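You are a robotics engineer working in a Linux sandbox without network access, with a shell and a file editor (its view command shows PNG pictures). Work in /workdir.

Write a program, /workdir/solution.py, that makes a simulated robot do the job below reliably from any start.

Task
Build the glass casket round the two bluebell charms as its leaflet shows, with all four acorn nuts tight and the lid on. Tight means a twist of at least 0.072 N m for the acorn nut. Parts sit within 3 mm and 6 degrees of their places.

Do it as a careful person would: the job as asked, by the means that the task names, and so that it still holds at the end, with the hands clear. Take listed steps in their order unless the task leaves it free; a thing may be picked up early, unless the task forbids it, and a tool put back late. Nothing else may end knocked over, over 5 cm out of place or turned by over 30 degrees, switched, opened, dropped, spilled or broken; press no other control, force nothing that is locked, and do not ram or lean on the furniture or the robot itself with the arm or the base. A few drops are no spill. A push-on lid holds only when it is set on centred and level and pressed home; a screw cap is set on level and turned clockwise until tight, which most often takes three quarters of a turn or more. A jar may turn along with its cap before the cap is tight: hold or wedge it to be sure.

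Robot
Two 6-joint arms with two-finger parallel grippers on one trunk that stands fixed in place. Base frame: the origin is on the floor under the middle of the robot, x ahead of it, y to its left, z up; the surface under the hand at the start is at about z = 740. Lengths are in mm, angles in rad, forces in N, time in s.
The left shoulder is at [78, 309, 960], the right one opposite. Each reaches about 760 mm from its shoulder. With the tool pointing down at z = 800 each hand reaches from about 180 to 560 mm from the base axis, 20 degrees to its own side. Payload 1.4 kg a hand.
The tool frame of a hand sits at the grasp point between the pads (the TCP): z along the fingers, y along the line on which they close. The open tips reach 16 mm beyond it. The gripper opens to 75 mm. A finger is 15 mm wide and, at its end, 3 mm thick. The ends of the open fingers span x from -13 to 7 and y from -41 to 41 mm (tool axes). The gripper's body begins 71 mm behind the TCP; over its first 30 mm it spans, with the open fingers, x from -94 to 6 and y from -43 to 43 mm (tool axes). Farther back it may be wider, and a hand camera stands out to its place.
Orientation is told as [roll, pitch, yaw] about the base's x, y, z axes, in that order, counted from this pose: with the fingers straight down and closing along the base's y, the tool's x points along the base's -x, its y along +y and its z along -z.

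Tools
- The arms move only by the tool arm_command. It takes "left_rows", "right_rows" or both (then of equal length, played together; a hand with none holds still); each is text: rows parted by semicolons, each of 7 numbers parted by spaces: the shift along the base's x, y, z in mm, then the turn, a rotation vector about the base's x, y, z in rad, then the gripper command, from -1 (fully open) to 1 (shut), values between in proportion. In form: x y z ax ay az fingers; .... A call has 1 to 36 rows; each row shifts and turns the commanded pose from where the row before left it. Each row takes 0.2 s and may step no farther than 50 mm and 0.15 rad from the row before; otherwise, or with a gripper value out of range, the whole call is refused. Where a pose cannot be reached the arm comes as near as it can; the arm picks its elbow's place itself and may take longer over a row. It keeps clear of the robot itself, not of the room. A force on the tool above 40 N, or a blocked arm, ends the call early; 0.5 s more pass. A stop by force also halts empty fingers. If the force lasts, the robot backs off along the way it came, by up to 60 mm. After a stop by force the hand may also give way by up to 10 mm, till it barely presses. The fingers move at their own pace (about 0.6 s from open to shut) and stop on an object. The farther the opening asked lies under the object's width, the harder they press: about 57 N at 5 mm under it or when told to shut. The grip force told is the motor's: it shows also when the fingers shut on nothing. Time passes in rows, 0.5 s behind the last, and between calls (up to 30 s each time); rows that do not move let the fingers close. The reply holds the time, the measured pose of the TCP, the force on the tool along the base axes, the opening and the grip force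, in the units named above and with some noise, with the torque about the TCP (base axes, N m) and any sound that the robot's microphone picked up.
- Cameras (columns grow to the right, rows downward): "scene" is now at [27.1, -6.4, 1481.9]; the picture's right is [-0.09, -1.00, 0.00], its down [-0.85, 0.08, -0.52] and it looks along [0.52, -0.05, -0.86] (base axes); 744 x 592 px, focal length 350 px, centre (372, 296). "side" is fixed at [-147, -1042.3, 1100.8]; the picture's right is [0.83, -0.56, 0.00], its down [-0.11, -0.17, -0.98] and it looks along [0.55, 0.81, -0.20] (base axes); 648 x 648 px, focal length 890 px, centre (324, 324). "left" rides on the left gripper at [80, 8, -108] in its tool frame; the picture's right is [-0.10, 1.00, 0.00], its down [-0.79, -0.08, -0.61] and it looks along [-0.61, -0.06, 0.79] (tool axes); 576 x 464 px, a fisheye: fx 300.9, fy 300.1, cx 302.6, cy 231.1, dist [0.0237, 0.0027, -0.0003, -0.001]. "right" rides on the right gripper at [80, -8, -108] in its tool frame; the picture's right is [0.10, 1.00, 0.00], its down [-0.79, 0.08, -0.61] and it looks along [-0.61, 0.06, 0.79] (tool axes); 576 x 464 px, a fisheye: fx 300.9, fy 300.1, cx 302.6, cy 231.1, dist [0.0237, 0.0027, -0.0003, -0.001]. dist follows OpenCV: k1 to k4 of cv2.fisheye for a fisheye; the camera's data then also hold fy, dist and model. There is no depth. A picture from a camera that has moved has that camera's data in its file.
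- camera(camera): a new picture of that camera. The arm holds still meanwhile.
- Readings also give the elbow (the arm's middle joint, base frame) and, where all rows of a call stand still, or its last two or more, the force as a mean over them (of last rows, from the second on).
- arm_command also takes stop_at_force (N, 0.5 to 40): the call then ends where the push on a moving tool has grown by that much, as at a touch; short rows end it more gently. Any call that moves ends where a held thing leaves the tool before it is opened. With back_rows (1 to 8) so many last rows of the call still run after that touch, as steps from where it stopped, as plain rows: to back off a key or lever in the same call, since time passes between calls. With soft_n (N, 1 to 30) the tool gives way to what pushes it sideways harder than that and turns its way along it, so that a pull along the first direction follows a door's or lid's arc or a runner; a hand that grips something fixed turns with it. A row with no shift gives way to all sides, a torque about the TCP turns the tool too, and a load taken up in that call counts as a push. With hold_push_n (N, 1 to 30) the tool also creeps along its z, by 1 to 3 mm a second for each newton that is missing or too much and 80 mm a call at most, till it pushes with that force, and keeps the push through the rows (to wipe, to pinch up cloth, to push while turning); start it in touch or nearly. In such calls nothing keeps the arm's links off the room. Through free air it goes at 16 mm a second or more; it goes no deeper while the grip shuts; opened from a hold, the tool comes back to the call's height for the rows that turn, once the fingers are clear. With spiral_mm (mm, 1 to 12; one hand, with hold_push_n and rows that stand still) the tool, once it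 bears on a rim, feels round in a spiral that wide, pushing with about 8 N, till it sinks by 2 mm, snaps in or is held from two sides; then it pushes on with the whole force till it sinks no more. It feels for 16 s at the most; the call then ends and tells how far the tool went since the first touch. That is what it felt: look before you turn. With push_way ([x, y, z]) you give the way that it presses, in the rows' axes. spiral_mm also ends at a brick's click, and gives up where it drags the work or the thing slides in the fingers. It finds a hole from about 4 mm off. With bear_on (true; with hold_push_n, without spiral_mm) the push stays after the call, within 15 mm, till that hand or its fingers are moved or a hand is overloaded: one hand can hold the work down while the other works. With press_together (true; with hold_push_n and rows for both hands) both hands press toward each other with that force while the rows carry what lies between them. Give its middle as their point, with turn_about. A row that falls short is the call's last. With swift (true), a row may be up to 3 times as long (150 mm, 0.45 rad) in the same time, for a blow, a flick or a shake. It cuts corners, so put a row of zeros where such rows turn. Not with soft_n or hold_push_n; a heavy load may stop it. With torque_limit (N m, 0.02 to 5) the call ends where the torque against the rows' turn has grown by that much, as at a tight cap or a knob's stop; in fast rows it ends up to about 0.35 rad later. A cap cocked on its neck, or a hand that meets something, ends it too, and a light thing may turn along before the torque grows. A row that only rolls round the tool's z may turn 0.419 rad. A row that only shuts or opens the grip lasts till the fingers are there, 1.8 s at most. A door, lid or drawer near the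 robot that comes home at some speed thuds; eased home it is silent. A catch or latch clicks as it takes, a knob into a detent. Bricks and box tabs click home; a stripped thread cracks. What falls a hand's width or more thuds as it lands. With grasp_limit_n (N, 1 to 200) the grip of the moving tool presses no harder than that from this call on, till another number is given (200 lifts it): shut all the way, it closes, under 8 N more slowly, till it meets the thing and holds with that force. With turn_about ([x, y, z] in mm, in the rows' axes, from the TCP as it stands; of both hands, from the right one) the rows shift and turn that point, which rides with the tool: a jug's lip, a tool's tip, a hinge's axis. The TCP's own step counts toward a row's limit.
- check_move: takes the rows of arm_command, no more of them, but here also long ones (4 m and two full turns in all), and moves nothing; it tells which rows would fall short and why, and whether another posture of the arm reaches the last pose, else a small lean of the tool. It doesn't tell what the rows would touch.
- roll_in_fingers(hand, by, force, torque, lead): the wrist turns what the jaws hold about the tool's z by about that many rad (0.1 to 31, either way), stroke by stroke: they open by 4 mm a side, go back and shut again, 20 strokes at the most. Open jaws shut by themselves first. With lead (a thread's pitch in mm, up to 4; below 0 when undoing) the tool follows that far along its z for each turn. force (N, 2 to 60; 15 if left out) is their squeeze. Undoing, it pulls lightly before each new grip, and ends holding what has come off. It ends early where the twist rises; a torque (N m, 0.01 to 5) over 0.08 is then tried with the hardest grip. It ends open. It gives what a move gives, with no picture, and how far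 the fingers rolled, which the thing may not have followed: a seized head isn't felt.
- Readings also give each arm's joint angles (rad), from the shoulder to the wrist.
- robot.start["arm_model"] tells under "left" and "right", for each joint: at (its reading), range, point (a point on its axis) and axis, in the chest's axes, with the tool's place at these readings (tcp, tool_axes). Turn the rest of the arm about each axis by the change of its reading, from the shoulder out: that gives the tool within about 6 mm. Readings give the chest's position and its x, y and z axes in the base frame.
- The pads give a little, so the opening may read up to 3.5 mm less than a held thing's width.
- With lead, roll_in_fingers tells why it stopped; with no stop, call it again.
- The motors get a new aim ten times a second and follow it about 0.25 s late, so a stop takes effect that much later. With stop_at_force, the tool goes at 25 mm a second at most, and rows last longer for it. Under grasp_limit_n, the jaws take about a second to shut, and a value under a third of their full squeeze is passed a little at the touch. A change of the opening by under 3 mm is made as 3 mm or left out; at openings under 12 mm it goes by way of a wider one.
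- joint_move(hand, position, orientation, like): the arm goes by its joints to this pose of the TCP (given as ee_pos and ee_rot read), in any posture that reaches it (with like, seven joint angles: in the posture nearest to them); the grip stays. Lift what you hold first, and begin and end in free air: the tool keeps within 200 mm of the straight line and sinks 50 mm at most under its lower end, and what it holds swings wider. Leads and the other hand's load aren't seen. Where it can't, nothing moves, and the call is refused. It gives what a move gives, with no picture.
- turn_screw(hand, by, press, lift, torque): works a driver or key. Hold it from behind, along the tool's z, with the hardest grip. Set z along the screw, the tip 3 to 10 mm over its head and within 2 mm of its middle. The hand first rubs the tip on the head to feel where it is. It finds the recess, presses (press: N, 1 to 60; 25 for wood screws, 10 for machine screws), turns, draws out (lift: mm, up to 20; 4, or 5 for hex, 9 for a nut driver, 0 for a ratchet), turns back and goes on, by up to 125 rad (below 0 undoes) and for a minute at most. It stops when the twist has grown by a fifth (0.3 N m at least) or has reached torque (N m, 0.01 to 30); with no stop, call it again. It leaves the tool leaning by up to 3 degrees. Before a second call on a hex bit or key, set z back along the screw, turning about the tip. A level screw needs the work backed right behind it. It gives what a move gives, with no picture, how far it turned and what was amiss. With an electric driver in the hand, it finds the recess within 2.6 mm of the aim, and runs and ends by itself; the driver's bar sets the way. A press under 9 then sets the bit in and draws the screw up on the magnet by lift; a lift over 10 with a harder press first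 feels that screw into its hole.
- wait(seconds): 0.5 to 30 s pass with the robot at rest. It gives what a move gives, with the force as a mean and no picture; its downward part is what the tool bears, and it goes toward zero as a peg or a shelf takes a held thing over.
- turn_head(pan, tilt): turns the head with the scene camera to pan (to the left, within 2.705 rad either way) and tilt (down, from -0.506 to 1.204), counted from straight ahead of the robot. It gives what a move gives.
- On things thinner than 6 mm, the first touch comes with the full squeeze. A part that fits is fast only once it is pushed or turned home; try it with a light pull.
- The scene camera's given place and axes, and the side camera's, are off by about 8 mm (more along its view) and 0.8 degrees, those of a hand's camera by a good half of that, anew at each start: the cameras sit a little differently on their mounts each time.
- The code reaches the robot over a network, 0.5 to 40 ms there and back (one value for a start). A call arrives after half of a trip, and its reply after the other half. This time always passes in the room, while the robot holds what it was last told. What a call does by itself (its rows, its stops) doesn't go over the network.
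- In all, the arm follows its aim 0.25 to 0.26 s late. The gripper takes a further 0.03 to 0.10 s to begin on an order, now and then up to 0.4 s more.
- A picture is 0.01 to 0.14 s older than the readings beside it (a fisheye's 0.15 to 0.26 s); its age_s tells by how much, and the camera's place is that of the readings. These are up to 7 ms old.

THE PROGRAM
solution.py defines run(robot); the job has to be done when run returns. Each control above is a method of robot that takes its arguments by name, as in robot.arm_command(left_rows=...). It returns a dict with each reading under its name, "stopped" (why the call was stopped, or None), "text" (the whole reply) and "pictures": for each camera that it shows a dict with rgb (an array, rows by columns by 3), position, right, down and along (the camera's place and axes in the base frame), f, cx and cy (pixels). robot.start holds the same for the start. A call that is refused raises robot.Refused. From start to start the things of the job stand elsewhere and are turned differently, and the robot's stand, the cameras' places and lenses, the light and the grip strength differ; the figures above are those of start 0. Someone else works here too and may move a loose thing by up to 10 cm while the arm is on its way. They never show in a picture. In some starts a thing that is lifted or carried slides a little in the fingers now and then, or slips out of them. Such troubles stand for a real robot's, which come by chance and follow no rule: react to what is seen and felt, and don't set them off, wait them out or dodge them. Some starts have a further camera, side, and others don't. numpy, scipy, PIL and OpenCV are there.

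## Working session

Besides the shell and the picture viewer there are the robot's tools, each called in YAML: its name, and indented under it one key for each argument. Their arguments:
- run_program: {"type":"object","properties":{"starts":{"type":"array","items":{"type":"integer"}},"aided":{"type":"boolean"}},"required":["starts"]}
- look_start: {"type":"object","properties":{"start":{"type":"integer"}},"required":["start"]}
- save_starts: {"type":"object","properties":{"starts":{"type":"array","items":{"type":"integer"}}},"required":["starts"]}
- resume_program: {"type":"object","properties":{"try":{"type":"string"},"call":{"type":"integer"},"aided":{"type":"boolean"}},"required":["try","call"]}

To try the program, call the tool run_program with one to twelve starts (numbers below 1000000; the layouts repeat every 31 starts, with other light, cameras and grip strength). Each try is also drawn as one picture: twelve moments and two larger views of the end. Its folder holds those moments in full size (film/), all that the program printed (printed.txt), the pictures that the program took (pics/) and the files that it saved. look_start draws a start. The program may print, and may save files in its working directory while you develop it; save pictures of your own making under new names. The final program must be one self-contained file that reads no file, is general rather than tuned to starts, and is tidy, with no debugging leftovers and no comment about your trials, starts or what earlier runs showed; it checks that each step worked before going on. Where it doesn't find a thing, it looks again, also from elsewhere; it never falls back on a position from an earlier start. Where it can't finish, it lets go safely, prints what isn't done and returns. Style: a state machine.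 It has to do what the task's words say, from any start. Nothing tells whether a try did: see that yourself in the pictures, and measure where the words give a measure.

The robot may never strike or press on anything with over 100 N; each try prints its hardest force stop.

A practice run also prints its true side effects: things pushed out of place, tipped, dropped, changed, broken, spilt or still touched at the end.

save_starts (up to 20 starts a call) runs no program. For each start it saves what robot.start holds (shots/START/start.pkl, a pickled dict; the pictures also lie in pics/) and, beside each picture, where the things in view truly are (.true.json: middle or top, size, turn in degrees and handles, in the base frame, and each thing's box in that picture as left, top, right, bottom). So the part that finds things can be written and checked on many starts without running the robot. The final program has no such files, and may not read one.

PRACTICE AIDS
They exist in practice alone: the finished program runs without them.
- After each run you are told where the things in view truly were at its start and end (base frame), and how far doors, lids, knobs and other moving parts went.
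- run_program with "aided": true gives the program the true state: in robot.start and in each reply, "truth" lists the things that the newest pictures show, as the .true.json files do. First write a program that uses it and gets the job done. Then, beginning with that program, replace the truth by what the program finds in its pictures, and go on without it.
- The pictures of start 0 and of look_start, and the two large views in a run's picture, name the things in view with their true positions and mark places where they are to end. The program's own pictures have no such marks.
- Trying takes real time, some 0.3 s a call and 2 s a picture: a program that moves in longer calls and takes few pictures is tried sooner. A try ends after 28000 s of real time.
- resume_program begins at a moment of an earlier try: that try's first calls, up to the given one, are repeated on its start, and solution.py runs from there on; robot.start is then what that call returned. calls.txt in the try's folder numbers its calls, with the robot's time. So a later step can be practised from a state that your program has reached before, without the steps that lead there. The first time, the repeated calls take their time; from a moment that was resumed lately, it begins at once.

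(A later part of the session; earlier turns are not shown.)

```bash
cd /workdir; cat src/e_scene.py src/f_chart.py src/f_sight.py
```

```text
# ---------------------------------------------------------------- what is on the table

def centred(x, y, low, high):
    return (-x, -y, low), (x, y, high)


def patch(x, y, z, pitch=12.0):
    return [(a, b, z) for a in np.linspace(-x, x, int(2 * x / pitch) + 2) for b in np.linspace(-y, y, int(2 * y / pitch) + 2)]


def frame(x, y, z, pitch=10.0):
    return [p for p in patch(x, y, z, pitch) if abs(p[0]) == x or abs(p[1]) == y]


def pane_shape(half):
    shape = Shape()
    add_pane(shape, half)
    return shape


SHAPES = {"base": base_shape(), "rim": rim_shape(), "lid": lid_shape(), "cushion": cushion_shape(),
          "disc": disc_shape(), "bail": add_bail(Shape()), "charm": add_bail(disc_shape()),
          "nut": Convex(turned(NUT_PROFILE)), "rack": rack_shape((0, 0, 0, 0)),
          "nut board": Convex(np.array(frame(135, 35, 0) + frame(135, 35, BOARD))),
          "long pane": pane_shape(54), "short pane": pane_shape(34)}
SOLIDS = {
    "base": [centred(65, 45, 0, FLOOR)] + [((x - 6, y - 6, 0), (x + 6, y + 6, POST_TOP)) for x, y in STUDS]
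    + [((x - 2, y - 2, 0), (x + 2, y + 2, STUD_TOP)) for x, y in STUDS],
    "rim": [centred(64, 44, 0, RIM_THICK)],
    "lid": [centred(56, 36, 0, 10), centred(7, 7, 0, 26)],
    "cushion": [centred(49, 29, 0, 12)],
    "charm": [centred(16.5, 7, 0, 8), centred(7, 16.5, 0, 8), centred(13, 13, 0, 11), ((0, -5, 2), (35, 5, 7))],
    "nut": [centred(6, 6, 0, 14), centred(3, 3, 0, 18)],
    "rack": [centred(65, 95, 0, BOARD)] + [((-29, y - 8, 0), (29, y + 8, 20)) for y in (-72, -24, 24, 72)],
    "long pane": [centred(54, 1.5, 0, PANE_HEIGHT)],
    "short pane": [centred(34, 1.5, 0, PANE_HEIGHT)],
    "rim board": [centred(70, 50, 0, BOARD)] + [((x - 4, -46, 0), (x + 4, 46, RIM_REST)) for x in (-36, 36)],
    "nut board": [centred(135, 35, 0, BOARD)],
    "bead board": [centred(85, 75, 0, BOARD), centred(62, 62, 0, 30), ((-70, -330, 0), (70, -110, 70)), ((-90, -520, 0), (90, -330, 140))],
    "leaflet": [((z * LEAFLET_LEAN - 3, -214, 0), (200, 214, z + 20)) for z in range(0, 260, 20)],
    "slab": [((-200, -445, 810), (155, 445, 890))],
}


class Thing:
    def __init__(self, kind, T):
        self.anchor, self.parts = None, {}
        self.become(kind, T)

    def become(self, kind, T):
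        self.kind, self.pose, self.solids, self.studied = kind, T, np.array(SOLIDS[kind], float), False

    @property
    def shape(self):
        if not self.parts:
            return SHAPES[self.kind]
        shape = Shape().join(SHAPES[self.kind], np.eye(4))
        for part, seat in self.parts.items():
            shape.join(part.shape, seat, edges=part.kind == "rim" or self.kind == "rack")
        return shape

    def put(self, T):
        """Sets the pose of the thing and of the parts that it carries."""
        self.pose = T
        for part, seat in self.parts.items():
            part.pose = T @ seat

    @property
    def middle(self):
        return apply(self.pose, self.solids[0].mean(0))

    def corners(self):
        return apply(self.pose, box_corners(self.solids[:, 0].min(0), self.solids[:, 1].max(0)))

    def bodies(self):
        return [apply(self.pose, box_corners(low, high)) for low, high in self.solids]

    @property
    def place(self):
        return self.pose[:3, 3]

    def distance(self, points):
        """How far each point is outside the thing."""
        local = apply(inv(self.pose), points)[:, None]
        outside = np.maximum(self.solids[:, 0] - local, local - self.solids[:, 1])
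        return (norm(np.maximum(outside, 0), axis=2) + np.minimum(outside.max(2), 0)).min(1)

    def skin(self, pitch=9.0):
        """Points all over the thing's boxes, in its own frame."""
        grids = [itertools.product(*(np.linspace(a, b, int((b - a) / pitch) + 2) for a, b in zip(low, high)))
                 for low, high in self.solids]
        return np.array([point for grid in grids for point in grid])


class Scene:
    def __init__(self):
        self.things, self.outline = [], None

    def add(self, kind, T):
        self.things.append(Thing(kind, T))
        return self.things[-1]

    def all(self, *kinds):
        return [thing for thing in self.things if thing.kind in kinds]

    def one(self, kind):
        return self.all(kind)[0]

    def inside(self, points):
        """How far points are from the table's edge, inward."""
        return np.array([cv2.pointPolygonTest(self.outline, (float(p[0]), float(p[1])), True) for p in points])

    def free_around(self, points, ignore=()):
        """For points on the table, the distance to the nearest thing or edge."""
        points = np.c_[points[:, :2], np.full(len(points), TABLE + 4)]
        return np.min([self.inside(points)] + [thing.distance(points) for thing in self.things if thing not in ignore], axis=0)

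    def clearance(self, points, ignore=(), table=True):
        """The least distance of the points from the things and the table."""
        least = min(points[:, 2].min() - TABLE, 40) if table else 40
        for thing in self.things:
            if thing in ignore:
                continue
            corners = thing.corners()
            near = points[((points > corners.min(0) - least) & (points < corners.max(0) + least)).all(1)]
            if len(near):
                least = min(least, thing.distance(near).min())
            if least <= 0:
                break
        return least


# ---------------------------------------------------------------- moving among the things

SPARE = 18.0


class Hand(Arm):
    """An arm that knows the scene and what it holds."""

    def __init__(self, rig, name):
        super().__init__(rig, name)
        self.scene, self.held, self.hold = rig.scene, None, None

    def points(self, gap=None):
        points = hand_points(self.gap if gap is None else gap)
        return points if self.held is None else np.vstack([points, apply(self.hold, self.held.skin())])

    def room(self, T, gap=None, ignore=(), table=True):
        return self.scene.clearance(apply(T, self.points(gap)), (*ignore, self.held), table)

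    def way_room(self, goals):
        """The least clearance on the way that `swing` takes through the poses."""
        points, least = self.points(), 40
        joints = [inverse(self.side, T)[0] for T in (self.pose, *goals)]
        for q0, q1 in zip(joints, joints[1:]):
            for u in np.linspace(0, 1, int(abs(q1 - q0).max() / 0.04) + 3)[1:]:
                least = min(least, self.scene.clearance(apply(forward(self.side, q0 + (q1 - q0) * u), points), [self.held]))
                if least < 0:
                    return least
        return least

    def within_reach(self, T):
        """The pose, drawn toward the shoulder as far as it has to be."""
        inward = -np.r_[unit(T[:2, 3] - shoulder(self.side)[:2]), 0]
        for _ in range(30):
            if inverse(self.side, T)[1] > SPARE:
                break
            T = shift(*4 * inward) @ T
        return T

    def raised(self, T, level):
        return self.within_reach(shift(z=max(level - apply(T, self.points())[:, 2].min(), 0)) @ T)

    def travel(self, goal):
        """Goes to a pose, over the things where the direct way is not clear."""
        other = self.rig.other(self)
        if not other.parked and not other.busy:
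            other.park()
        self.parked = False
        self._route(goal)

    def _route(self, goal):
        wanted = min(20, self.room(self.pose) - 1.5, self.room(goal) - 1.5)
        ways = [[goal]] + [[self.raised(self.pose, level), self.raised(goal, level), goal]
                           for level in range(780, 961, 30)]
        way = next((way for way in ways if self.way_room(way) >= wanted
                    and (len(way) == 1 and norm(between(self.pose, goal)[:3]) < 60
                         or self.way_room_aloft(way) >= 18)), None)
        way = way or max(ways[2:], key=self.way_room)
        if not self.aim_known and self.room(self.pose) < 12 and len(way) > 1:
            self.glide(way[0], pace=20, hold=0)
        if self.room(self.pose) >= 12:
            self.regain_aim()
        stopped = self.swing(way, pace=36 if self.held is None else 24)
        if self.held is not None:
            self.held.put(self.pose @ self.hold)
        if stopped:
            raise Trouble("the %s arm was stopped: %s" % (self.name, stopped))

    def way_room_aloft(self, way):
        """The least clearance on the long stretch of a way."""
        start, end = (self.pose, way[0]) if len(way) == 1 else way[:2]
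        points, (q0, q1) = self.points(), (inverse(self.side, T)[0] for T in (start, end))
        return min(self.scene.clearance(apply(forward(self.side, q0 + (q1 - q0) * u), points), [self.held])
                   for u in np.linspace(0, 1, int(abs(q1 - q0).max() / 0.04) + 3))

    def park(self):
        self._route(hand_pose((200, 500 * self.side, 1000), 0.95 * self.side))
        self.parked = True

    parked = busy = False

    def viewpoint(self, target, turn=0.0, tilt=0.0, lean=0.0, distance=90.0, aside=(15, 0)):
        """A clear pose within reach, near the one asked for, from which the camera sees the target."""
        for more_tilt, more_distance in sorted(itertools.product(np.arange(0, 0.9, 0.1), range(0, 160, 15)),
                                               key=lambda more: more[0] * 150 + more[1]):
            for less_turn in (1, 0.7, 0.4, 0):
                T = hand_pose((0, 0, 0), self.azimuth(target) + turn * less_turn, tilt + more_tilt, lean)
                T[:3, 3] = target - T[:3, :3] @ (*aside, distance + more_distance)
                if self.spare(T) > SPARE and self.distance(T[:3, 3]) > 170 and self.room(T) > 20:
                    return T
        raise Trouble("the %s hand finds no place to look from" % self.name)


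# ---------------------------------------------------------------- finding things by their colours

def pane_paint(k, half):
    """Where a pane shows in the rack, and where a longer one would."""
    spots = [(s * x, (k - 1.5) * PANE_PITCH, z) for s in (1, -1) for x in (40, 45, 50) for z in (30, 40, 50)]
    return ("glass" if half > 40 else "no glass", spots)


# Points of each thing, and the colour that they show.
PAINT = {
    "cushion": [("crimson", patch(45, 25, 12, 9)), ("table", frame(55, 35, 6))],
    "rim board": [("brass", frame(57.5, 37.5, 21, 6)), ("cream", patch(20, 14, 8)), ("solid", frame(67, 47, 8)),
                  ("table", frame(78, 60, 8))],
    "lid": [("brass", [p for p in frame(51, 31, 10, 4) if abs(p[0]) + abs(p[1]) < 76]), ("table", frame(62, 42, 6)),
            ("blue", frame(38, 18, 8))],
    "base": [("wood", patch(44, 24, 12, 9)), ("solid", frame(61, 41, 12)), ("table", frame(73, 53, 8)),
             ("solid", [(x, y, z) for x, y in STUDS for z in (21, 30, 40, 50)] * 2)],
    "rack": [("solid", frame(61, 91, 8)), ("table", frame(72, 102, 8)), ("wood or brass", patch(24, 72, 21, 48) * 3)],
    "nut board": [("cream", patch(130, 30, 8, 15)), ("table", frame(142, 42, 6, 8))],
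    "bead board": [("cream", frame(80, 70, 8) + patch(25, 25, 8, 51) * 4), ("table", frame(92, 82, 6)),
                   ("bead", [(x, y, 21) for x in (-50, 0, 50) for y in (-50, 0, 50)] * 2)],
    "leaflet": [("paper", [(z * LEAFLET_LEAN, y, z) for z in (6, 30, 60, 90) for y in np.linspace(-205, 205, 30)]),
                ("table", [(-7, y, 0) for y in np.linspace(-220, 220, 60)]),
                ("table", [(z * LEAFLET_LEAN, y, z) for z in (0, 6, 12, 21, 30, 40) for y in (-220, 220)] * 3)],
    "rim": [("brass", frame(57.5, 37.5, 4, 5)), ("no brass", frame(70, 50, 4) + frame(45, 25, 4))],
}


def paint_of(thing):
    paint = PAINT[thing.kind]
    if thing.kind == "rack":
        return paint + [pane_paint(round(seat[1, 3] / PANE_PITCH + 1.5), part.solids[0, 1, 0]) for part, seat in thing.parts.items()]
    return [("solid" if thing.parts and tint == "wood" else tint, points) for tint, points in paint]


def ramp(value, zero, one):
    return np.clip((value - zero) / (one - zero), -1, 1)


def overlooks(view, spots):
    """Which spots of the table the camera sees, and steeply enough to tell small things."""
    eye = view.pose[:3, 3]
    spots = np.concatenate([spots[..., :2], np.full(spots.shape[:-1] + (1,), TABLE + 8)], -1)
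    return view.shows(view.pixel(spots)) & (norm(spots[..., :2] - eye[:2], axis=-1) < 1.15 * (eye[2] - TABLE))


class Chart:
    """A picture sorted into colours, each told relative to the table's blue."""

    def __init__(self, view, blue_spots):
        self.view, light = view, np.log(view.image + 4)
        hues = np.dstack([light[..., 0] - light[..., 2], light[..., 1] - (light[..., 0] + light[..., 2]) / 2, light.mean(2)])
        uv = view.pixel(np.c_[blue_spots, np.full(len(blue_spots), TABLE)])
        uv = uv[view.shows(uv)]
        if len(uv) < 20:
            raise Trouble("the table is not in the picture")
        seen = view.sample(uv[None], hues)[0]
        red, green, light = (hues - np.median(seen[abs(seen[:, 0] - np.percentile(seen[:, 0], 20)) < 0.1], axis=0)).transpose(2, 0, 1)
        table = ramp(np.hypot(red, 2.2 * green), 0.18, 0.08)
        brass = np.minimum(ramp(red, 0.58, 0.8), ramp(green, 0.05, 0.11))
        cream = np.minimum(ramp(np.hypot(red - 0.38, 2.2 * green), 0.2, 0.1), ramp(light, -0.9, -0.7))
        glass = ramp(green - 0.1 * np.maximum(red - 0.4, 0), 0.035, 0.06)
        self.tints = {
            "table": table, "solid": -table, "blue": ramp(red, 0.3, 0.15), "brass": brass, "no brass": -brass,
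            "pure brass": np.minimum(brass, ramp(green, 0.11, 0.16)),
            "dark or brass": np.maximum(brass, np.minimum(-table, ramp(light, -0.1, -0.3))),
            "cream": cream, "glass": glass, "no glass": -glass, "bead": -np.maximum(cream, table),
            "crimson": np.minimum(ramp(green, -0.2, -0.35), ramp(red, 0.3, 0.5)), "wood or brass": ramp(red, 0.5, 0.7),
            "wood": np.minimum(ramp(np.hypot(red - 0.72, 2.5 * (green + 0.05)), 0.33, 0.18), ramp(light, -0.1, -0.3)),
            "paper": np.minimum(ramp(red, 0.15, 0.25), np.maximum(ramp(light, 0, 0.15), 0))}

    def values(self, tint, points):
        """How well each point shows that colour, from -1 to 1; 0 where it is not seen."""
        uv = self.view.pixel(points)
        return self.view.sample(uv, self.tints[tint]) * self.view.shows(uv)

    def merits(self, paint, poses):
        """How well a thing at each of the poses matches the picture, at most 1."""
        poses = np.array(poses)
        return sum(self.values(tint, np.array(points) @ poses[:, :3, :3].transpose(0, 2, 1) + poses[:, None, :3, 3]).sum(1)
                   for tint, points in paint) / sum(len(points) for _, points in paint)

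    def locate(self, paint, near, radius, turn=np.pi, cell=5.0):
        """The best match for a thing within that radius of a pose, and turned by no more than `turn` from it."""
        pad = int(max(np.abs(points).max() for _, points in paint) * 1.3 / cell) + 2
        n = int(radius / cell)
        axis = np.arange(-n - pad, n + pad + 1) * cell
        grid = np.stack(np.meshgrid(axis, axis, [0.0], indexing="ij"), -1)[:, :, 0] + near[:3, 3]
        layers = {(tint, z): self.values(tint, grid + (0, 0, z)) for tint, points in paint for z in {p[2] for p in points}}
        outside = 1e6 * (norm(grid[pad:-pad, pad:-pad] - near[:3, 3], axis=2) > radius)
        starts = []
        for yaw in heading(near) + np.linspace(-turn, turn, int(turn / 0.07) + 2):
            total = sum(layers[tint, p[2]][i:i + 2 * n + 1, j:j + 2 * n + 1] for tint, points in paint
                        for p, (i, j, _) in zip(points, np.round(points @ rz(yaw).T / cell).astype(int) + pad)) - outside
            i, j = np.unravel_index(total.argmax(), total.shape)
            starts.append((total[i, j], flat(*grid[i + pad, j + pad], yaw)))
        return best(self.climb(paint, T) for _, T in sorted(starts, key=lambda start: -start[0])[:4])

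    def climb(self, paint, T):
        for step in (3, 3, 2, 1.5, 1, 0.5):
            trials = [moved(T, np.array([x, y, 0, 0, 0, a / 80]) * step) for x, y, a in itertools.product((0, -1, 1), repeat=3)]
            merits = self.merits(paint, trials)
            T = trials[merits.argmax()]
        return Fit(T, merits.max())

    def table_outline(self):
        axis = np.arange(-900.0, 901, 5)
        blue = self.values("table", np.stack(np.meshgrid(axis + 400, axis, [TABLE], indexing="ij"), -1)[:, :, 0]) > 0.5
        _, labels, sizes, _ = cv2.connectedComponentsWithStats(cv2.morphologyEx(blue.astype(np.uint8), cv2.MORPH_OPEN, np.ones((3, 3))))
        cells = np.argwhere(labels == sizes[1:, -1].argmax() + 1)
        return cv2.convexHull((axis[cells] + (400, 0)).astype(np.float32))[:, 0]

    def small_things(self, close=True):
        """What looks like a nut or a charm: (merit, kind, place), best first."""
        eye, cell = self.view.pose[:3, 3], 1.5
        axis = np.arange(-1.2, 1.2, cell / (eye[2] - TABLE)) * (eye[2] - TABLE)
        grid = np.stack(np.meshgrid(axis + eye[0], axis + eye[1], [TABLE + 9], indexing="ij"), -1)[:, :, 0]
        r = norm(np.indices((37, 37)) - 18, axis=0) * cell

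        def mean(image, inner, outer):
            ring = ((r >= inner) & (r < outer)).astype(np.float32)
            return cv2.filter2D(image, -1, ring / ring.sum())

        if close:
            brass = self.values("pure brass", grid)
            ring = mean(cv2.dilate(brass, np.ones((3, 3))), 14.5, 17.5)
            maps = {"charm": (3 * ring - mean(brass, 0, 9) - mean(brass, 24, 27)) / 5 + 0.2,
                    "nut": (mean(brass, 0, 5.5) - mean(brass, 12, 16)) / 2}
        else:
            dark, brass = self.values("dark or brass", grid), self.values("brass", grid)
            maps = {"charm": mean(dark, 10, 17) * 0.9 - mean(dark, 23, 27) * 0.4 + 0.1,
                    "nut": (mean(brass, 0, 4) + mean(dark, 0, 5.5) - 2 * mean(dark, 12, 16)) / 4}
        kept, seen = [], overlooks(self.view, grid)
        for kind, merit in maps.items():
            peaks = np.argwhere((merit == cv2.dilate(merit, np.ones((9, 9)))) & (merit > (0.55 if close else 0.33)) & seen)
            for i, j in sorted(peaks, key=lambda peak: -merit[tuple(peak)]):
                if all(norm(grid[i, j] - place) > (26 if other == "charm" else 11) for _, other, place in kept):
                    kept.append((merit[i, j], kind, grid[i, j]))
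        return sorted(kept, key=lambda entry: -entry[0])


GRID = np.array(list(itertools.product(range(160, 820, 12), range(-540, 541, 12))), float)
LEAST_MERIT = {"cushion": 0.5, "rim board": 0.5, "lid": 0.5, "base": 0.5, "rack": 0.42, "nut board": 0.5, "leaflet": 0.5}


def lay_out(view):
    """The large things, and the table's outline, as the head's camera shows them."""
    scene = Scene()
    chart = Chart(view.without(*scene.add("slab", np.eye(4)).bodies()), GRID)
    scene.outline = chart.table_outline()

    def add(thing, radius, turn, least):
        fit = chart.locate(paint_of(thing), thing.pose, radius, turn)
        say(thing.kind, fit.score)
        if fit.score > least:
            thing.put(fit.pose)
            scene.things += [thing, *thing.parts]
            chart.view = chart.view.without(*thing.bodies(), margin=0)

    for kind, least in LEAST_MERIT.items():
        thing = Thing(kind, flat(470, 30, TABLE, 0))
        if kind == "rack":
            thing.parts = {Thing(name + " pane", None): shift(0, (k - 1.5) * PANE_PITCH, BOARD)
                           for k, name in enumerate(("short", "long") * 2)}
        add(thing, 540, np.pi, least)
    for board in scene.all("rim board"):
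        scene.add("rim", board.pose @ shift(z=RIM_REST))
    # The other kit stands to the right, in line with this one.
    for leaflet, board in zip(scene.all("leaflet"), scene.all("nut board")):
        add(Thing("leaflet", leaflet.pose @ shift(y=-700)), 150, 0.1, 0.15)
        add(Thing("bead board", flat(*board.place, heading(leaflet.pose)) @ shift(y=-140)), 130, 0.1, 0.15)
    return scene


# ---------------------------------------------------------------- finding the large parts again

def in_sight(view, thing, share=0.55, within=300):
    eye = apply(inv(thing.pose), view.pose[:3, 3])
    return norm(eye) < within and len(edge_pixels(view, thing.shape, thing.pose)[0]) > share * len(thing.shape.edges(eye)[0])


RESTING = (20, 20, 0.2, 0.002, 0.002, 0.15)


def chart_of(scene, view, but=(), margin=3):
    """The chart of a picture, with the things in `but` left out."""
    bodies = [body for thing in but for body in thing.bodies()]
    return Chart(view.without(*bodies, margin=margin), GRID[scene.free_around(GRID) > 15])


def sight(rig, view, thing, span=12, least=0.3, within=0, turn=0.25):
    """Fits a part that stands level on the table or its board, and learns from it. Tells whether it was found.

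    With `within`, the part is first sought by its colours that far around.
    """
    shape, held, guess = thing.shape, view.arm.held, thing.pose
    clear = view if held is None else view.without(held.corners())
    if within:
        rough = chart_of(rig.scene, clear).locate(paint_of(thing), guess, within, turn)
        say('   rough', thing.kind, rough.score, dif(guess, rough.pose))
        if rough.score < 0.25:
            return False
        guess = rough.pose
    fit = search(clear, shape, guess, span)
    if fit.score < least or slant(fit.pose) > 12 * DEG:
        return False
    thing.anchor = rig.learn(view, fit, TABLE + RIM_REST * (thing.kind == "rim"), thing.anchor)
    for other in rig.scene.things:
        if other.anchor is not None:
            other.put(flat(*rig.anchors[other.anchor]))
    clear.pose = view.pose
    thing.put(levelled(refine([clear], shape, fit.pose, RESTING, 3, thing.pose).pose))
    return True


CALIBRATION_VIEWS = ((0, 0.3, 0, 130), (-0.9, 0.1, 0.2, 110), (-1.8, 0, -0.2, 90), (-0.7, 0.7, 0, 80), (0, -0.4, 0.1, 80),
                     (0.6, 0.6, -0.1, 90), (1.8, 0.1, 0.2, 90), (1.0, -0.3, -0.2, 80), (0, 0, 0, 70))


def calibrate(rig, arm, things):
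    """Looks at known parts from many sides, to learn the arm's errors and its camera's seat."""
    things = sorted(things, key=lambda thing: arm.distance(thing.place))
    views = []
    for k, (turn, tilt, lean, distance) in enumerate(CALIBRATION_VIEWS):
        target = things[0] if tilt < 0 else things[k % len(things)]
        arm.travel(arm.viewpoint(target.place + (0, 0, 15), turn, tilt, lean, distance + 40 * (k < 2)))
        views.append(arm.look())
        if k == 1:
            arm.find_mount(views)
        for view in views if k == 1 else views[-1:] if k > 1 else ():
            for thing in things:
                view.pose = arm.true(view.q, view.slack) @ arm.mount
                if in_sight(view, thing):
                    sight(rig, view, thing, 15, within=70 * (k < 3 or thing.anchor is None))
    arm.find_mount(views)
```

```bash
cd /workdir; cat src/f_small.py src/g_handling.py src/g_survey.py
```

```text
# ---------------------------------------------------------------- finding charms and nuts from close by

def span_of(view, place, mm):
    return int(mm * view.focal[0] / norm(place - view.pose[:3, 3])) + 2


def levels_at(scene, place, margin):
    """The heights at which a small thing may lie there: on the table, on the nuts' board, or either."""
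    local = [abs(apply(inv(board.pose), place)[:2]) - board.solids[0, 1, :2] for board in scene.all("nut board")]
    outside = min((side.max() for side in local), default=0)
    return [TABLE] * bool(outside > -margin) + [TABLE + BOARD] * bool(outside < margin)


def bail_merit(view, T):
    """How well the picture shows a dark bail where a charm at pose T would have it."""
    points, uv, _, normal = edge_pixels(view, SHAPES["bail"], T)
    if len(points) < 4:
        return 0.0
    core = np.c_[np.minimum(points[:, 0], BAIL[0]), 0 * points[:, 0], points[:, 2]]
    inside, outside = (view.sample(view.pixel(apply(T, core + (points - core) * k))[None])[0] for k in (0.45, 1.7))
    darker = np.log((outside[:, 1:].sum(1) + 8) / (inside[:, 1:].sum(1) + 8))
    return np.clip(darker, -0.2, 0.45).sum() / 20


def fit_charm(views, place, levels, spread=15):
    """A charm lying near that place, level or leaning on something. The last view counts most."""
    views = [view.lit(place) for view in views]
    view, disc = views[-1], SHAPES["disc"]
    guesses = [flat(*place[:2], z, 0) for z in levels]
    level = best(refine([view], disc, T, RESTING, 4) for T in slide(view, disc, guesses, span_of(view, place, spread), True))
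    if level.pose is None:
        return level
    middle, leaning = apply(level.pose, (0, 0, 5)), []
    for a in np.arange(8) * np.pi / 4:
        start = pose(rot(rz(a)[:, 0] * 20 * DEG), view.on_level(view.pixel(middle), TABLE + 11)) @ shift(z=-5)
        leaning.append(refine(views, disc, start, (20, 20, 1, 0.1, 0.1, 0.01), 6))
    leaning = best(fit for fit in leaning if 6 * DEG < slant(fit.pose) < 40 * DEG)
    rival = np.mean([refine([v], disc, level.pose, RESTING, 4).score for v in views])
    fit, free = (leaning, (20, 20, 0.2, 0.004, 0.004, 0.1)) if leaning.score > rival + 0.02 else (level, RESTING)
    turns = [fit.pose @ pose(rz(a)) for a in np.arange(0, 360, 3) * DEG]
    merits = [np.mean([bail_merit(v, T) for v in views]) for T in turns]
    fit = refine([view], SHAPES["charm"], turns[np.argmax(merits)], free, 3)
    fit.bail = max(merits)
    return fit


def lying(place, yaw, level):
    """Pose of a nut that lies with its middle at that place and its dome toward yaw."""
    return pose(rz(yaw) @ ry(np.pi / 2), (*place[:2], level + 6.45)) @ shift(z=-NUT_MIDDLE)


NUT_MIDDLE = 7.0


def outline_match(view, T, span):
    """Slides a nut's outline over the brass in the picture. Gives the match and the shift in pixels."""
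    outline = cv2.convexHull(view.pixel(apply(T, SHAPES["nut"].skin)).astype(np.float32))[:, 0]
    corner, size = np.floor(outline.min(0)) - 4, np.ptp(outline, axis=0).astype(int) + 10
    fine = np.zeros(4 * size[::-1], np.uint8)
    cv2.fillConvexPoly(fine, np.round(((outline - corner + 0.5) * 4 - 0.5) * 8).astype(np.int32), 255, shift=3)
    inside = cv2.resize(fine, size, interpolation=cv2.INTER_AREA).astype(np.float32) / 255
    around = cv2.dilate(inside, cv2.getStructuringElement(cv2.MORPH_ELLIPSE, (7, 7))) - inside
    grid = np.dstack(np.meshgrid(*(corner[i] - span + np.arange(size[i] + 2 * span) for i in (0, 1))))
    yellow, shown = view.sample(grid)[..., 0], view.shows(grid)
    full = max(np.sort((yellow * shown).ravel())[-int(0.35 * inside.sum()) - 1], 34)
    brass = np.clip((yellow / full - 0.62) / 0.22, -1, 1) * shown
    match = cv2.matchTemplate(brass.astype(np.float32), inside - 0.7 * around, cv2.TM_CCORR) / (inside + 0.7 * around).sum()
    away = norm(np.indices(match.shape) - span, axis=0) / span
    y, x = np.unravel_index((match - 0.1 * away ** 2 - (away > 1)).argmax(), match.shape)
    return match[y, x], np.array([x, y]) - span


def hole_merit(view, T):
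    """Where the flat end of a nut at pose T faces the camera: whether its dark hole is there."""
    facing = np.clip((unit(T[:3, 3] - view.pose[:3, 3]) @ T[:3, 2] - 0.1) / 0.3, 0, 1)
    spots = [(x, y, 0.8) for x in (-1, 0, 1) for y in (-1, 0, 1)] + list(SHAPES["nut"].skin[40:160:4] * (0.6, 0.6, 1))
    light = view.sample(view.pixel(apply(T, spots))[None])[0].sum(1)
    return facing * np.clip((0.55 - np.sort(light[:9])[2] / (np.percentile(light[9:], 75) + 1)) / 0.2, -1, 1)


def fit_nut(views, place, levels, spread=15):
    """A nut lying or standing near that place, in a few views. The last one gives the pose."""
    brass, fits = [view.brass() for view in views], []
    for level in levels:
        for T in [flat(*place[:2], level, 0)] + [lying(place, yaw, level) for yaw in np.arange(16) * np.pi / 8]:
            middle, poses, score = apply(T, (0, 0, NUT_MIDDLE)), [], 0
            for view, yellow in zip(views, brass):
                match, move = outline_match(yellow, T, span_of(view, middle, spread))
                poses.append(shift(*(view.on_level(view.pixel(middle) + move, middle[2]) - middle)) @ T)
                score += (match + 0.1 * hole_merit(view, poses[-1])) / len(views)
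            fits.append((score, poses))
    finer = []
    for score, poses in sorted(fits, key=lambda fit: -fit[0])[:6]:
        free = (20, 20, 0.02, 0.002, 0.002, 0.002 if slant(poses[0]) < 0.5 else 0.12)
        parts = [refine([view], SHAPES["nut"], T, free, 3) for view, T in zip(brass, poses)]
        score += np.mean([part.score + 0.1 * hole_merit(view, part.pose) for view, part in zip(views, parts)])
        apart = between(parts[0].pose @ shift(z=NUT_MIDDLE), parts[-1].pose @ shift(z=NUT_MIDDLE))
        finer.append(Fit(parts[-1].pose, score - 0.03 * max(norm(apart[:3]) - 2, 0) - 0.3 * max(abs(apart[5]) - 0.1, 0)))
    return best(finer)


# ---------------------------------------------------------------- ways to hold the parts

TIP_CORNERS = np.array([(6.7, 0, 16.8), (-4.2, 0, 16.2)])
TILTS = np.arange(-20, 46, 5) * DEG
QUARTERS = np.arange(4) * np.pi / 2
HALVES = QUARTERS[::2]


class Grip:
    """The tool's pose on a thing, with the width between the pads and the opening to come in with."""

    def __init__(self, point, yaw, tilt, depth, floor, width, opening, force, cost=0.0):
        T = hand_pose((0, 0, 0), yaw, tilt)
        T[:3, 3] = point - T[:3, :3] @ (1, 0, 16.5 - depth)
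        T[2, 3] += max(floor - apply(T, TIP_CORNERS)[:, 2].min(), 0)
        self.pose, self.tilt, self.width, self.opening, self.force, self.cost = T, tilt, width, opening, force, cost


def grips(thing):
    if thing.kind == "base":
        return [Grip((x, y, 47), yaw, tilt, 12, 0, 12, 34, 60, abs(tilt) * 10)
                for x, y in STUDS for yaw in QUARTERS for tilt in TILTS]
    if thing.kind == "cushion":
        return [Grip((0, 0, 8), yaw, tilt, 3, 5.5, 58, 75, 14, abs(tilt - 0.1) * 10) for yaw in HALVES for tilt in TILTS]
    if thing.kind == "charm":
        return [Grip((0, 0, 5.5), yaw + turn, tilt, 2, 3.3, 34, 46, 25, abs(tilt) * 10 + abs(turn) * 2)
                for yaw in HALVES for turn in np.arange(-45, 46, 15) * DEG for tilt in TILTS]
    if thing.kind == "lid":
        return [Grip((0, 0, 21), yaw, tilt, 7, 12, 14, 34, 40, abs(tilt) * 10)
                for yaw in np.arange(12) * np.pi / 6 for tilt in TILTS]
    if thing.kind == "rim":
        bars = [(x, y, 0) for x in (-15, 0, 15) for y in (37.5, -37.5)]
        bars += [(x, y, np.pi / 2) for x in (57.5, -57.5) for y in (-15, 0, 15)]
        return [Grip((x, y, 2), along + yaw, tilt, 5, -4, 13, 24, 60, abs(tilt) * 8 + np.hypot(x, y) / 15 - 2.5)
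                for x, y, along in bars for yaw in HALVES for tilt in TILTS]
    if thing.kind == "nut":
        return upright_nut_grips(TILTS) if slant(thing.pose) < 0.5 else lying_nut_grips()
    return [Grip((0, 0, PANE_HEIGHT - 7), yaw, tilt, 8, 0, 3, 20, 50, abs(tilt) * 10) for yaw in HALVES for tilt in TILTS]


def upright_nut_grips(tilts):
    return [Grip((0, 0, 5), yaw, tilt, 3.2, 1.8, 12.8, 26, 30, abs(tilt) * 10)
            for yaw in np.arange(24) * np.pi / 12 for tilt in tilts]


def lying_nut_grips():
    """Grips across a lying nut. `pointing` tells how far the fingers lean toward its flat end."""
    choices = []
    for yaw, skew, tilt in itertools.product(HALVES, np.arange(-80, 81, 20) * DEG, np.arange(-35, 46, 5) * DEG):
        width = 12.8 * np.cos(skew) + 16 * abs(np.sin(skew))
        grip = Grip((0, 0, 6.4), yaw + skew, tilt, 5.6, 0.8, 12.8, width + 14, 30, abs(tilt) * 4 + abs(skew) * 15)
        grip.skew, grip.pointing = skew, -tilt * np.cos(yaw)
        if abs(skew) < 0.01:
            grip.pose[0, 3] -= apply(grip.pose, TIP_CORNERS)[:, 0].min() + NUT_MIDDLE - 0.6 if grip.pointing > 0.2 else 2
        grip.pose = inv(lying((0, 0), 0, 0)) @ grip.pose
        choices.append(grip)
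    return choices


class Plan:
    def __init__(self, arm, grip, target, cost):
        self.arm, self.grip, self.target, self.cost = arm, grip, target, cost


def reach_cost(arm, T):
    spare = arm.spare(T)
    return np.inf if spare < 8 or arm.distance(T[:3, 3]) < 130 else max(45 - spare, 0) ** 2 / 150


def room_cost(scene, T, gap, thing):
    """How tight it is for the hand to come down to a pose."""
    points = apply(T, hand_points(gap))
    ignore = [thing, *thing.parts]
    room = min(scene.clearance(points + (0, 0, z), ignore, table=False) for z in (0, 12, 30))
    room = min(room, apply(T, BULK_POINTS)[:, 2].min() - TABLE - 5)
    return np.inf if room < 0.5 else max(7 - room, 0) ** 2 / 4


def plan(rig, thing, targets, choices=None, arms=None):
    """The best arm and grip to bring a thing to one of the targets (pose, cost), or None."""
    chosen, least, picks = None, np.inf, []
    for arm, grip in itertools.product(arms or rig.arms, grips(thing) if choices is None else choices):
        picks.append((grip.cost + reach_cost(arm, thing.pose @ grip.pose), arm, grip))
    for cost, arm, grip in sorted(picks, key=lambda pick: pick[0]):
        if cost >= least:
            break
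        cost += room_cost(rig.scene, thing.pose @ grip.pose, grip.opening, thing)
        if cost >= least:
            continue
        ends = [(cost + extra + reach_cost(arm, target @ grip.pose), target)
                for target, extra in (targets(grip) if callable(targets) else targets) if cost + extra < least]
        for total, target in sorted(ends, key=lambda end: end[0])[:60]:
            if total >= least:
                break
            total += room_cost(rig.scene, target @ grip.pose, grip.width + 6, thing)
            if total < least:
                chosen, least = Plan(arm, grip, target, total), total
    return chosen


def endings(rig, thing, targets, choices, count=30):
    """The best ways to hold a thing at the targets: (cost, arm, grip)."""
    ways = sorted(((grip.cost + extra + reach_cost(arm, target @ grip.pose), arm, grip, target)
                   for arm, grip, (target, extra) in itertools.product(rig.arms, choices, targets)), key=lambda way: way[0])
    found = []
    for cost, arm, grip, target in ways:
        if cost == np.inf or len(found) == count:
            break
        cost += room_cost(rig.scene, target @ grip.pose, grip.width + 6, thing)
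        if cost < np.inf:
            found.append((cost, arm, grip))
    return found


def onward_cost(ways, T):
    return min((cost + reach_cost(arm, T @ grip.pose) for cost, arm, grip in ways), default=np.inf)


# ---------------------------------------------------------------- picking up and setting down

def above(arm, T, height):
    return arm.within_reach(shift(z=height) @ T)


def grasp(arm, thing, grip, within=(1.5, 1.5, 1.0)):
    """Comes down on a thing from just above, and shuts the hand on it."""
    goal = thing.pose @ grip.pose
    if arm.glide(shift(z=3) @ goal, hold=1):
        raise Trouble("the hand met something over the " + thing.kind)
    arm.settle(goal, within, 1.0 * DEG, 5)
    gap = arm.shut(grip.force)
    if not grip.width - 5 < gap < grip.opening - 6:
        release(arm, grip.opening)
        raise Trouble("the fingers missed the " + thing.kind)
    hold = inv(arm.pose) @ thing.pose
    hold[1, 3] -= apply(hold, grip.pose[:3, 3])[1]
    arm.held, arm.hold, arm.width, thing.anchor = thing, hold, gap, None


def release(arm, opening, rise=45):
    if arm.held is not None:
        arm.held.put(arm.pose @ arm.hold)
    arm.held = None
    arm.open_to(opening)
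    arm.rise(rise, 15)


def press_down(arm, goal, press=3.0, beyond=8.0, follow=True):
    """Lowers the hand until it bears on something or is beyond the goal. Tells how far above the goal it ends."""
    if arm.pose[2, 3] - goal[2, 3] > 9:
        arm.glide(shift(z=4) @ goal, pace=6, hold=1)
    for _ in range(12):
        before, lag = arm.pose, arm.reading[2, 3] - arm.aim[2, 3]
        move = (goal[:3, 3] - before[:3, 3]) * (follow and lag < 4)
        arm.nudge((*np.clip(move[:2], -0.7, 0.7), -2.5), hold=1)
        bears = arm.reading[2, 3] - arm.aim[2, 3] > 4.5 + press and before[2, 3] - arm.pose[2, 3] < 0.8
        if bears or arm.pose[2, 3] < goal[2, 3] - beyond:
            break
    return arm.pose[2, 3] - goal[2, 3]


def wiggle(arm, radius):
    """Works the hand round in a small spiral and back to its middle, keeping its push."""
    u = np.arange(1, 25) / 24
    size, angle = radius * np.minimum(np.sqrt(u / 0.7), (1 - u) / 0.3), 8 * np.pi * u
    arm.send([moved(arm.aim, np.array([r * np.cos(a), r * np.sin(a), 0, 0, 0, r / 300 * np.sin(2.3 * a)]))
              for r, a in zip(size, angle)], hold=1)


# ---------------------------------------------------------------- knowing where everything is

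class Lost(Trouble):
    """A part is not where it was last seen."""

    def __init__(self, thing, why="is not where it was"):
        super().__init__("the %s %s" % (thing.kind, why))
        self.thing = thing


LARGE = ("base", "cushion", "rack", "rim", "lid")
SMALL = {"charm": 2, "nut": 4}
HEAD_VIEWS = ((0, 0.95), (-0.4, 1.05), (0.4, 1.05), (0, 0.7))
PINCH_REACH = 662.0


class Surveyor(Rig):
    """Finds the large things with the head's camera, and the small ones with those of the hands."""

    def __init__(self, robot):
        super().__init__(robot)
        self.head_error, self.first_view = np.eye(4), None

    @property
    def base(self):
        return self.scene.one("base")

    def carrier(self, thing):
        return next((other for other in self.scene.things if thing in other.parts), None)

    def nearest_arm(self, place):
        return min(self.arms, key=lambda arm: arm.distance(place))

    def too_far(self, thing):
        return self.nearest_arm(thing.middle).distance(thing.middle) > PINCH_REACH

    def head_view(self, pan, tilt):
        for arm in self.arms:
            if not arm.parked:
                arm.park()
        self.call("turn_head", pan=pan, tilt=tilt)
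        view = View(self.robot.camera(camera="scene")["pictures"]["scene"])
        view.pose = self.head_error @ view.pose
        return view

    def take_stock(self):
        for angles in HEAD_VIEWS:
            self.first_view = self.head_view(*angles)
            found = lay_out(self.first_view)
            missing = [kind for kind in LARGE if not found.all(kind)]
            if not missing:
                self.scene.things, self.scene.outline = found.things, found.outline
                return
        raise Trouble("not found: " + ", ".join(missing))

    def calibrate_arms(self):
        """Calibrates both arms, and brings what only the head has seen into line with what they saw."""
        large = self.scene.all(*LARGE)
        surveyed = {thing: thing.pose for thing in self.scene.things}
        outline = np.c_[self.scene.outline, np.zeros(len(self.scene.outline))]
        for arm in self.arms:
            calibrate(self, arm, [self.base] + sorted(set(large) - {self.base}, key=lambda thing: arm.distance(thing.place))[:2])
            seen = [thing for thing in large if thing.anchor is not None]
            if len(seen) < 2:
                raise Trouble("the %s hand's camera does not find the parts" % arm.name)
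            change = rigid_match(np.array([surveyed[thing][:3, 3] for thing in seen]), np.array([thing.place for thing in seen]))
            for thing in self.scene.things:
                if thing.anchor is None and thing.kind != "slab" and self.carrier(thing) is None:
                    thing.put(change @ surveyed[thing])
            self.scene.outline = apply(change, outline)[:, :2].astype(np.float32)
        self.head_error, self.first_view.pose = change @ self.head_error, change @ self.first_view.pose
        self.scene.one("rim board").put(shift(z=TABLE - self.scene.one("rim").place[2]) @ self.scene.one("rim").pose)

    def overviews(self, arm):
        """Poses from which a hand's camera looks down on the table."""
        poses = [hand_pose(shoulder(arm.side) + rz(azimuth) @ (r, 0, z), azimuth + turn, tilt)
                 for azimuth in np.arange(-40, 81, 15) * DEG * -arm.side for r in (240, 330, 420, 510) for z in (-40, 60)
                 for turn in (0, 1.3, -1.3) for tilt in (0, 0.3)]
        return [T for T in poses if arm.spare(T) > SPARE and T[0, 3] > 200 and arm.room(T) > 30]

    def is_new(self, kind, place, but=None):
        return all(norm((thing.middle - place)[:2]) > (14, 26, 30)[(thing.kind, kind).count("charm")]
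                   for thing in self.scene.all(*SMALL) if thing is not but)

    def strangers(self, view, but=None, close=True):
        """Nuts and charms in a picture that are not known yet, as (kind, place); and the view that was searched."""
        low = self.scene.all(*SMALL, "nut board")
        chart = chart_of(self.scene, view, [thing for thing in self.scene.things if thing not in low], 3 if close else 1)
        for board in self.scene.all("nut board") if close else ():
            fit = refine([chart.view.showing(40 * chart.tints["table"])], board.shape, board.pose, (3, 3, 0.01, 1e-4, 1e-4, 0.01), 4)
            board.pose = fit.pose if fit.score > 0.3 else board.pose
        return [(kind, place) for _, kind, place in chart.small_things(close) if abs(place[1]) < 560
                and self.scene.free_around(place[None], low)[0] > 1 and self.is_new(kind, place, but)], chart.view

    def missing(self):
        """Kinds of which too few are known. What lies too far to be studied may be of either kind."""
        small = self.scene.all(*SMALL)
        doubtful = [thing for thing in small if self.too_far(thing) and not thing.studied]
        kinds = [kind for kind, count in SMALL.items()
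                 for _ in range(count - sum(thing.kind == kind for thing in small if thing not in doubtful))]
        return kinds if len(kinds) > len(doubtful) else []

    def search_table(self, centre):
        """Looks over the table, first near that place, until all charms and nuts are known."""
        spots = GRID[self.scene.free_around(GRID, self.scene.all(*SMALL, "nut board")) > 4]
        weight = 1 / (1 + (norm(spots - centre[:2], axis=1) / 150) ** 2)
        poses = [(arm, T) for arm in self.arms for T in self.overviews(arm)]

        def overlooked(view, margin):
            return np.all([overlooks(view, spots + margin * corner) for corner in CORNERS], axis=0)

        def gain(arm, T):
            arm.open_view.pose = T @ arm.mount
            return weight[overlooked(arm.open_view, 8)].sum() * (0.6 if arm.parked else 1)

        for k in range(18):
            if not self.missing():
                return
            if self.first_view is not None:
                found, self.first_view = self.strangers(self.first_view, close=False)[0], None
            elif k in (3, 9):
                found = self.strangers(self.head_view(*HEAD_VIEWS[k > 3]), close=False)[0]
            else:
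                arm, T = poses.pop(np.argmax([gain(*entry) for entry in poses]))
                arm.grip = -1.0
                arm.travel(T)
                found, view = self.strangers(arm.look())
                weight[overlooked(arm.open_view, 8)] *= 0.3
                weight[overlooked(view, 14)] *= 0.1
            say('overview', k, [(k, p[:2].round()) for k, p in found])
            for kind, place in found:
                if self.missing() and self.is_new(kind, place):
                    self.take_in(kind, place)
        if self.missing():
            raise Trouble("not found: a " + " and a ".join(self.missing()))

    def take_in(self, kind, place):
        thing = self.scene.add(kind, flat(*place[:2], levels_at(self.scene, place, 0.1)[-1], 0))
        try:
            self.study(thing)
        except Lost:
            if not (self.too_far(thing) and thing.spotted):
                self.scene.things.remove(thing)
                return
        if any(norm((other.middle - thing.middle)[:2]) < 10 for other in self.scene.all(*SMALL) if other is not thing):
            self.scene.things.remove(thing)

    def study(self, thing):
        """Looks at a charm or nut from two sides, to tell what it is and how it lies."""
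        arm, views = self.nearest_arm(thing.middle), []
        arm.grip, thing.spotted = -1.0, False
        for turn in (0.7, -0.9):
            arm.travel(arm.viewpoint(thing.middle, turn, distance=55, aside=(0, 0)))
            views.append(arm.look())
            near = sorted(self.strangers(views[-1], thing)[0], key=lambda entry: norm(entry[1] - thing.middle))
            if len(views) == 1 and near and norm(near[0][1] - thing.middle) < 35:
                thing.become(near[0][0], flat(*near[0][1][:2], thing.place[2], 0))
            spread = 15 if len(views) == 1 else 8
            levels = levels_at(self.scene, thing.middle, spread)
            fit = (fit_nut if thing.kind == "nut" else fit_charm)(views, thing.middle, levels, spread)
            say('   study', thing.kind, fit.score, show(fit.pose), [(k, p[:2].round()) for k, p in near[:1]])
            thing.spotted = True
            if fit.score > (0.55 if thing.kind == "nut" else 0.18):
                thing.pose = fit.pose
            elif len(views) == 2:
                raise Lost(thing)
        thing.studied = True
```

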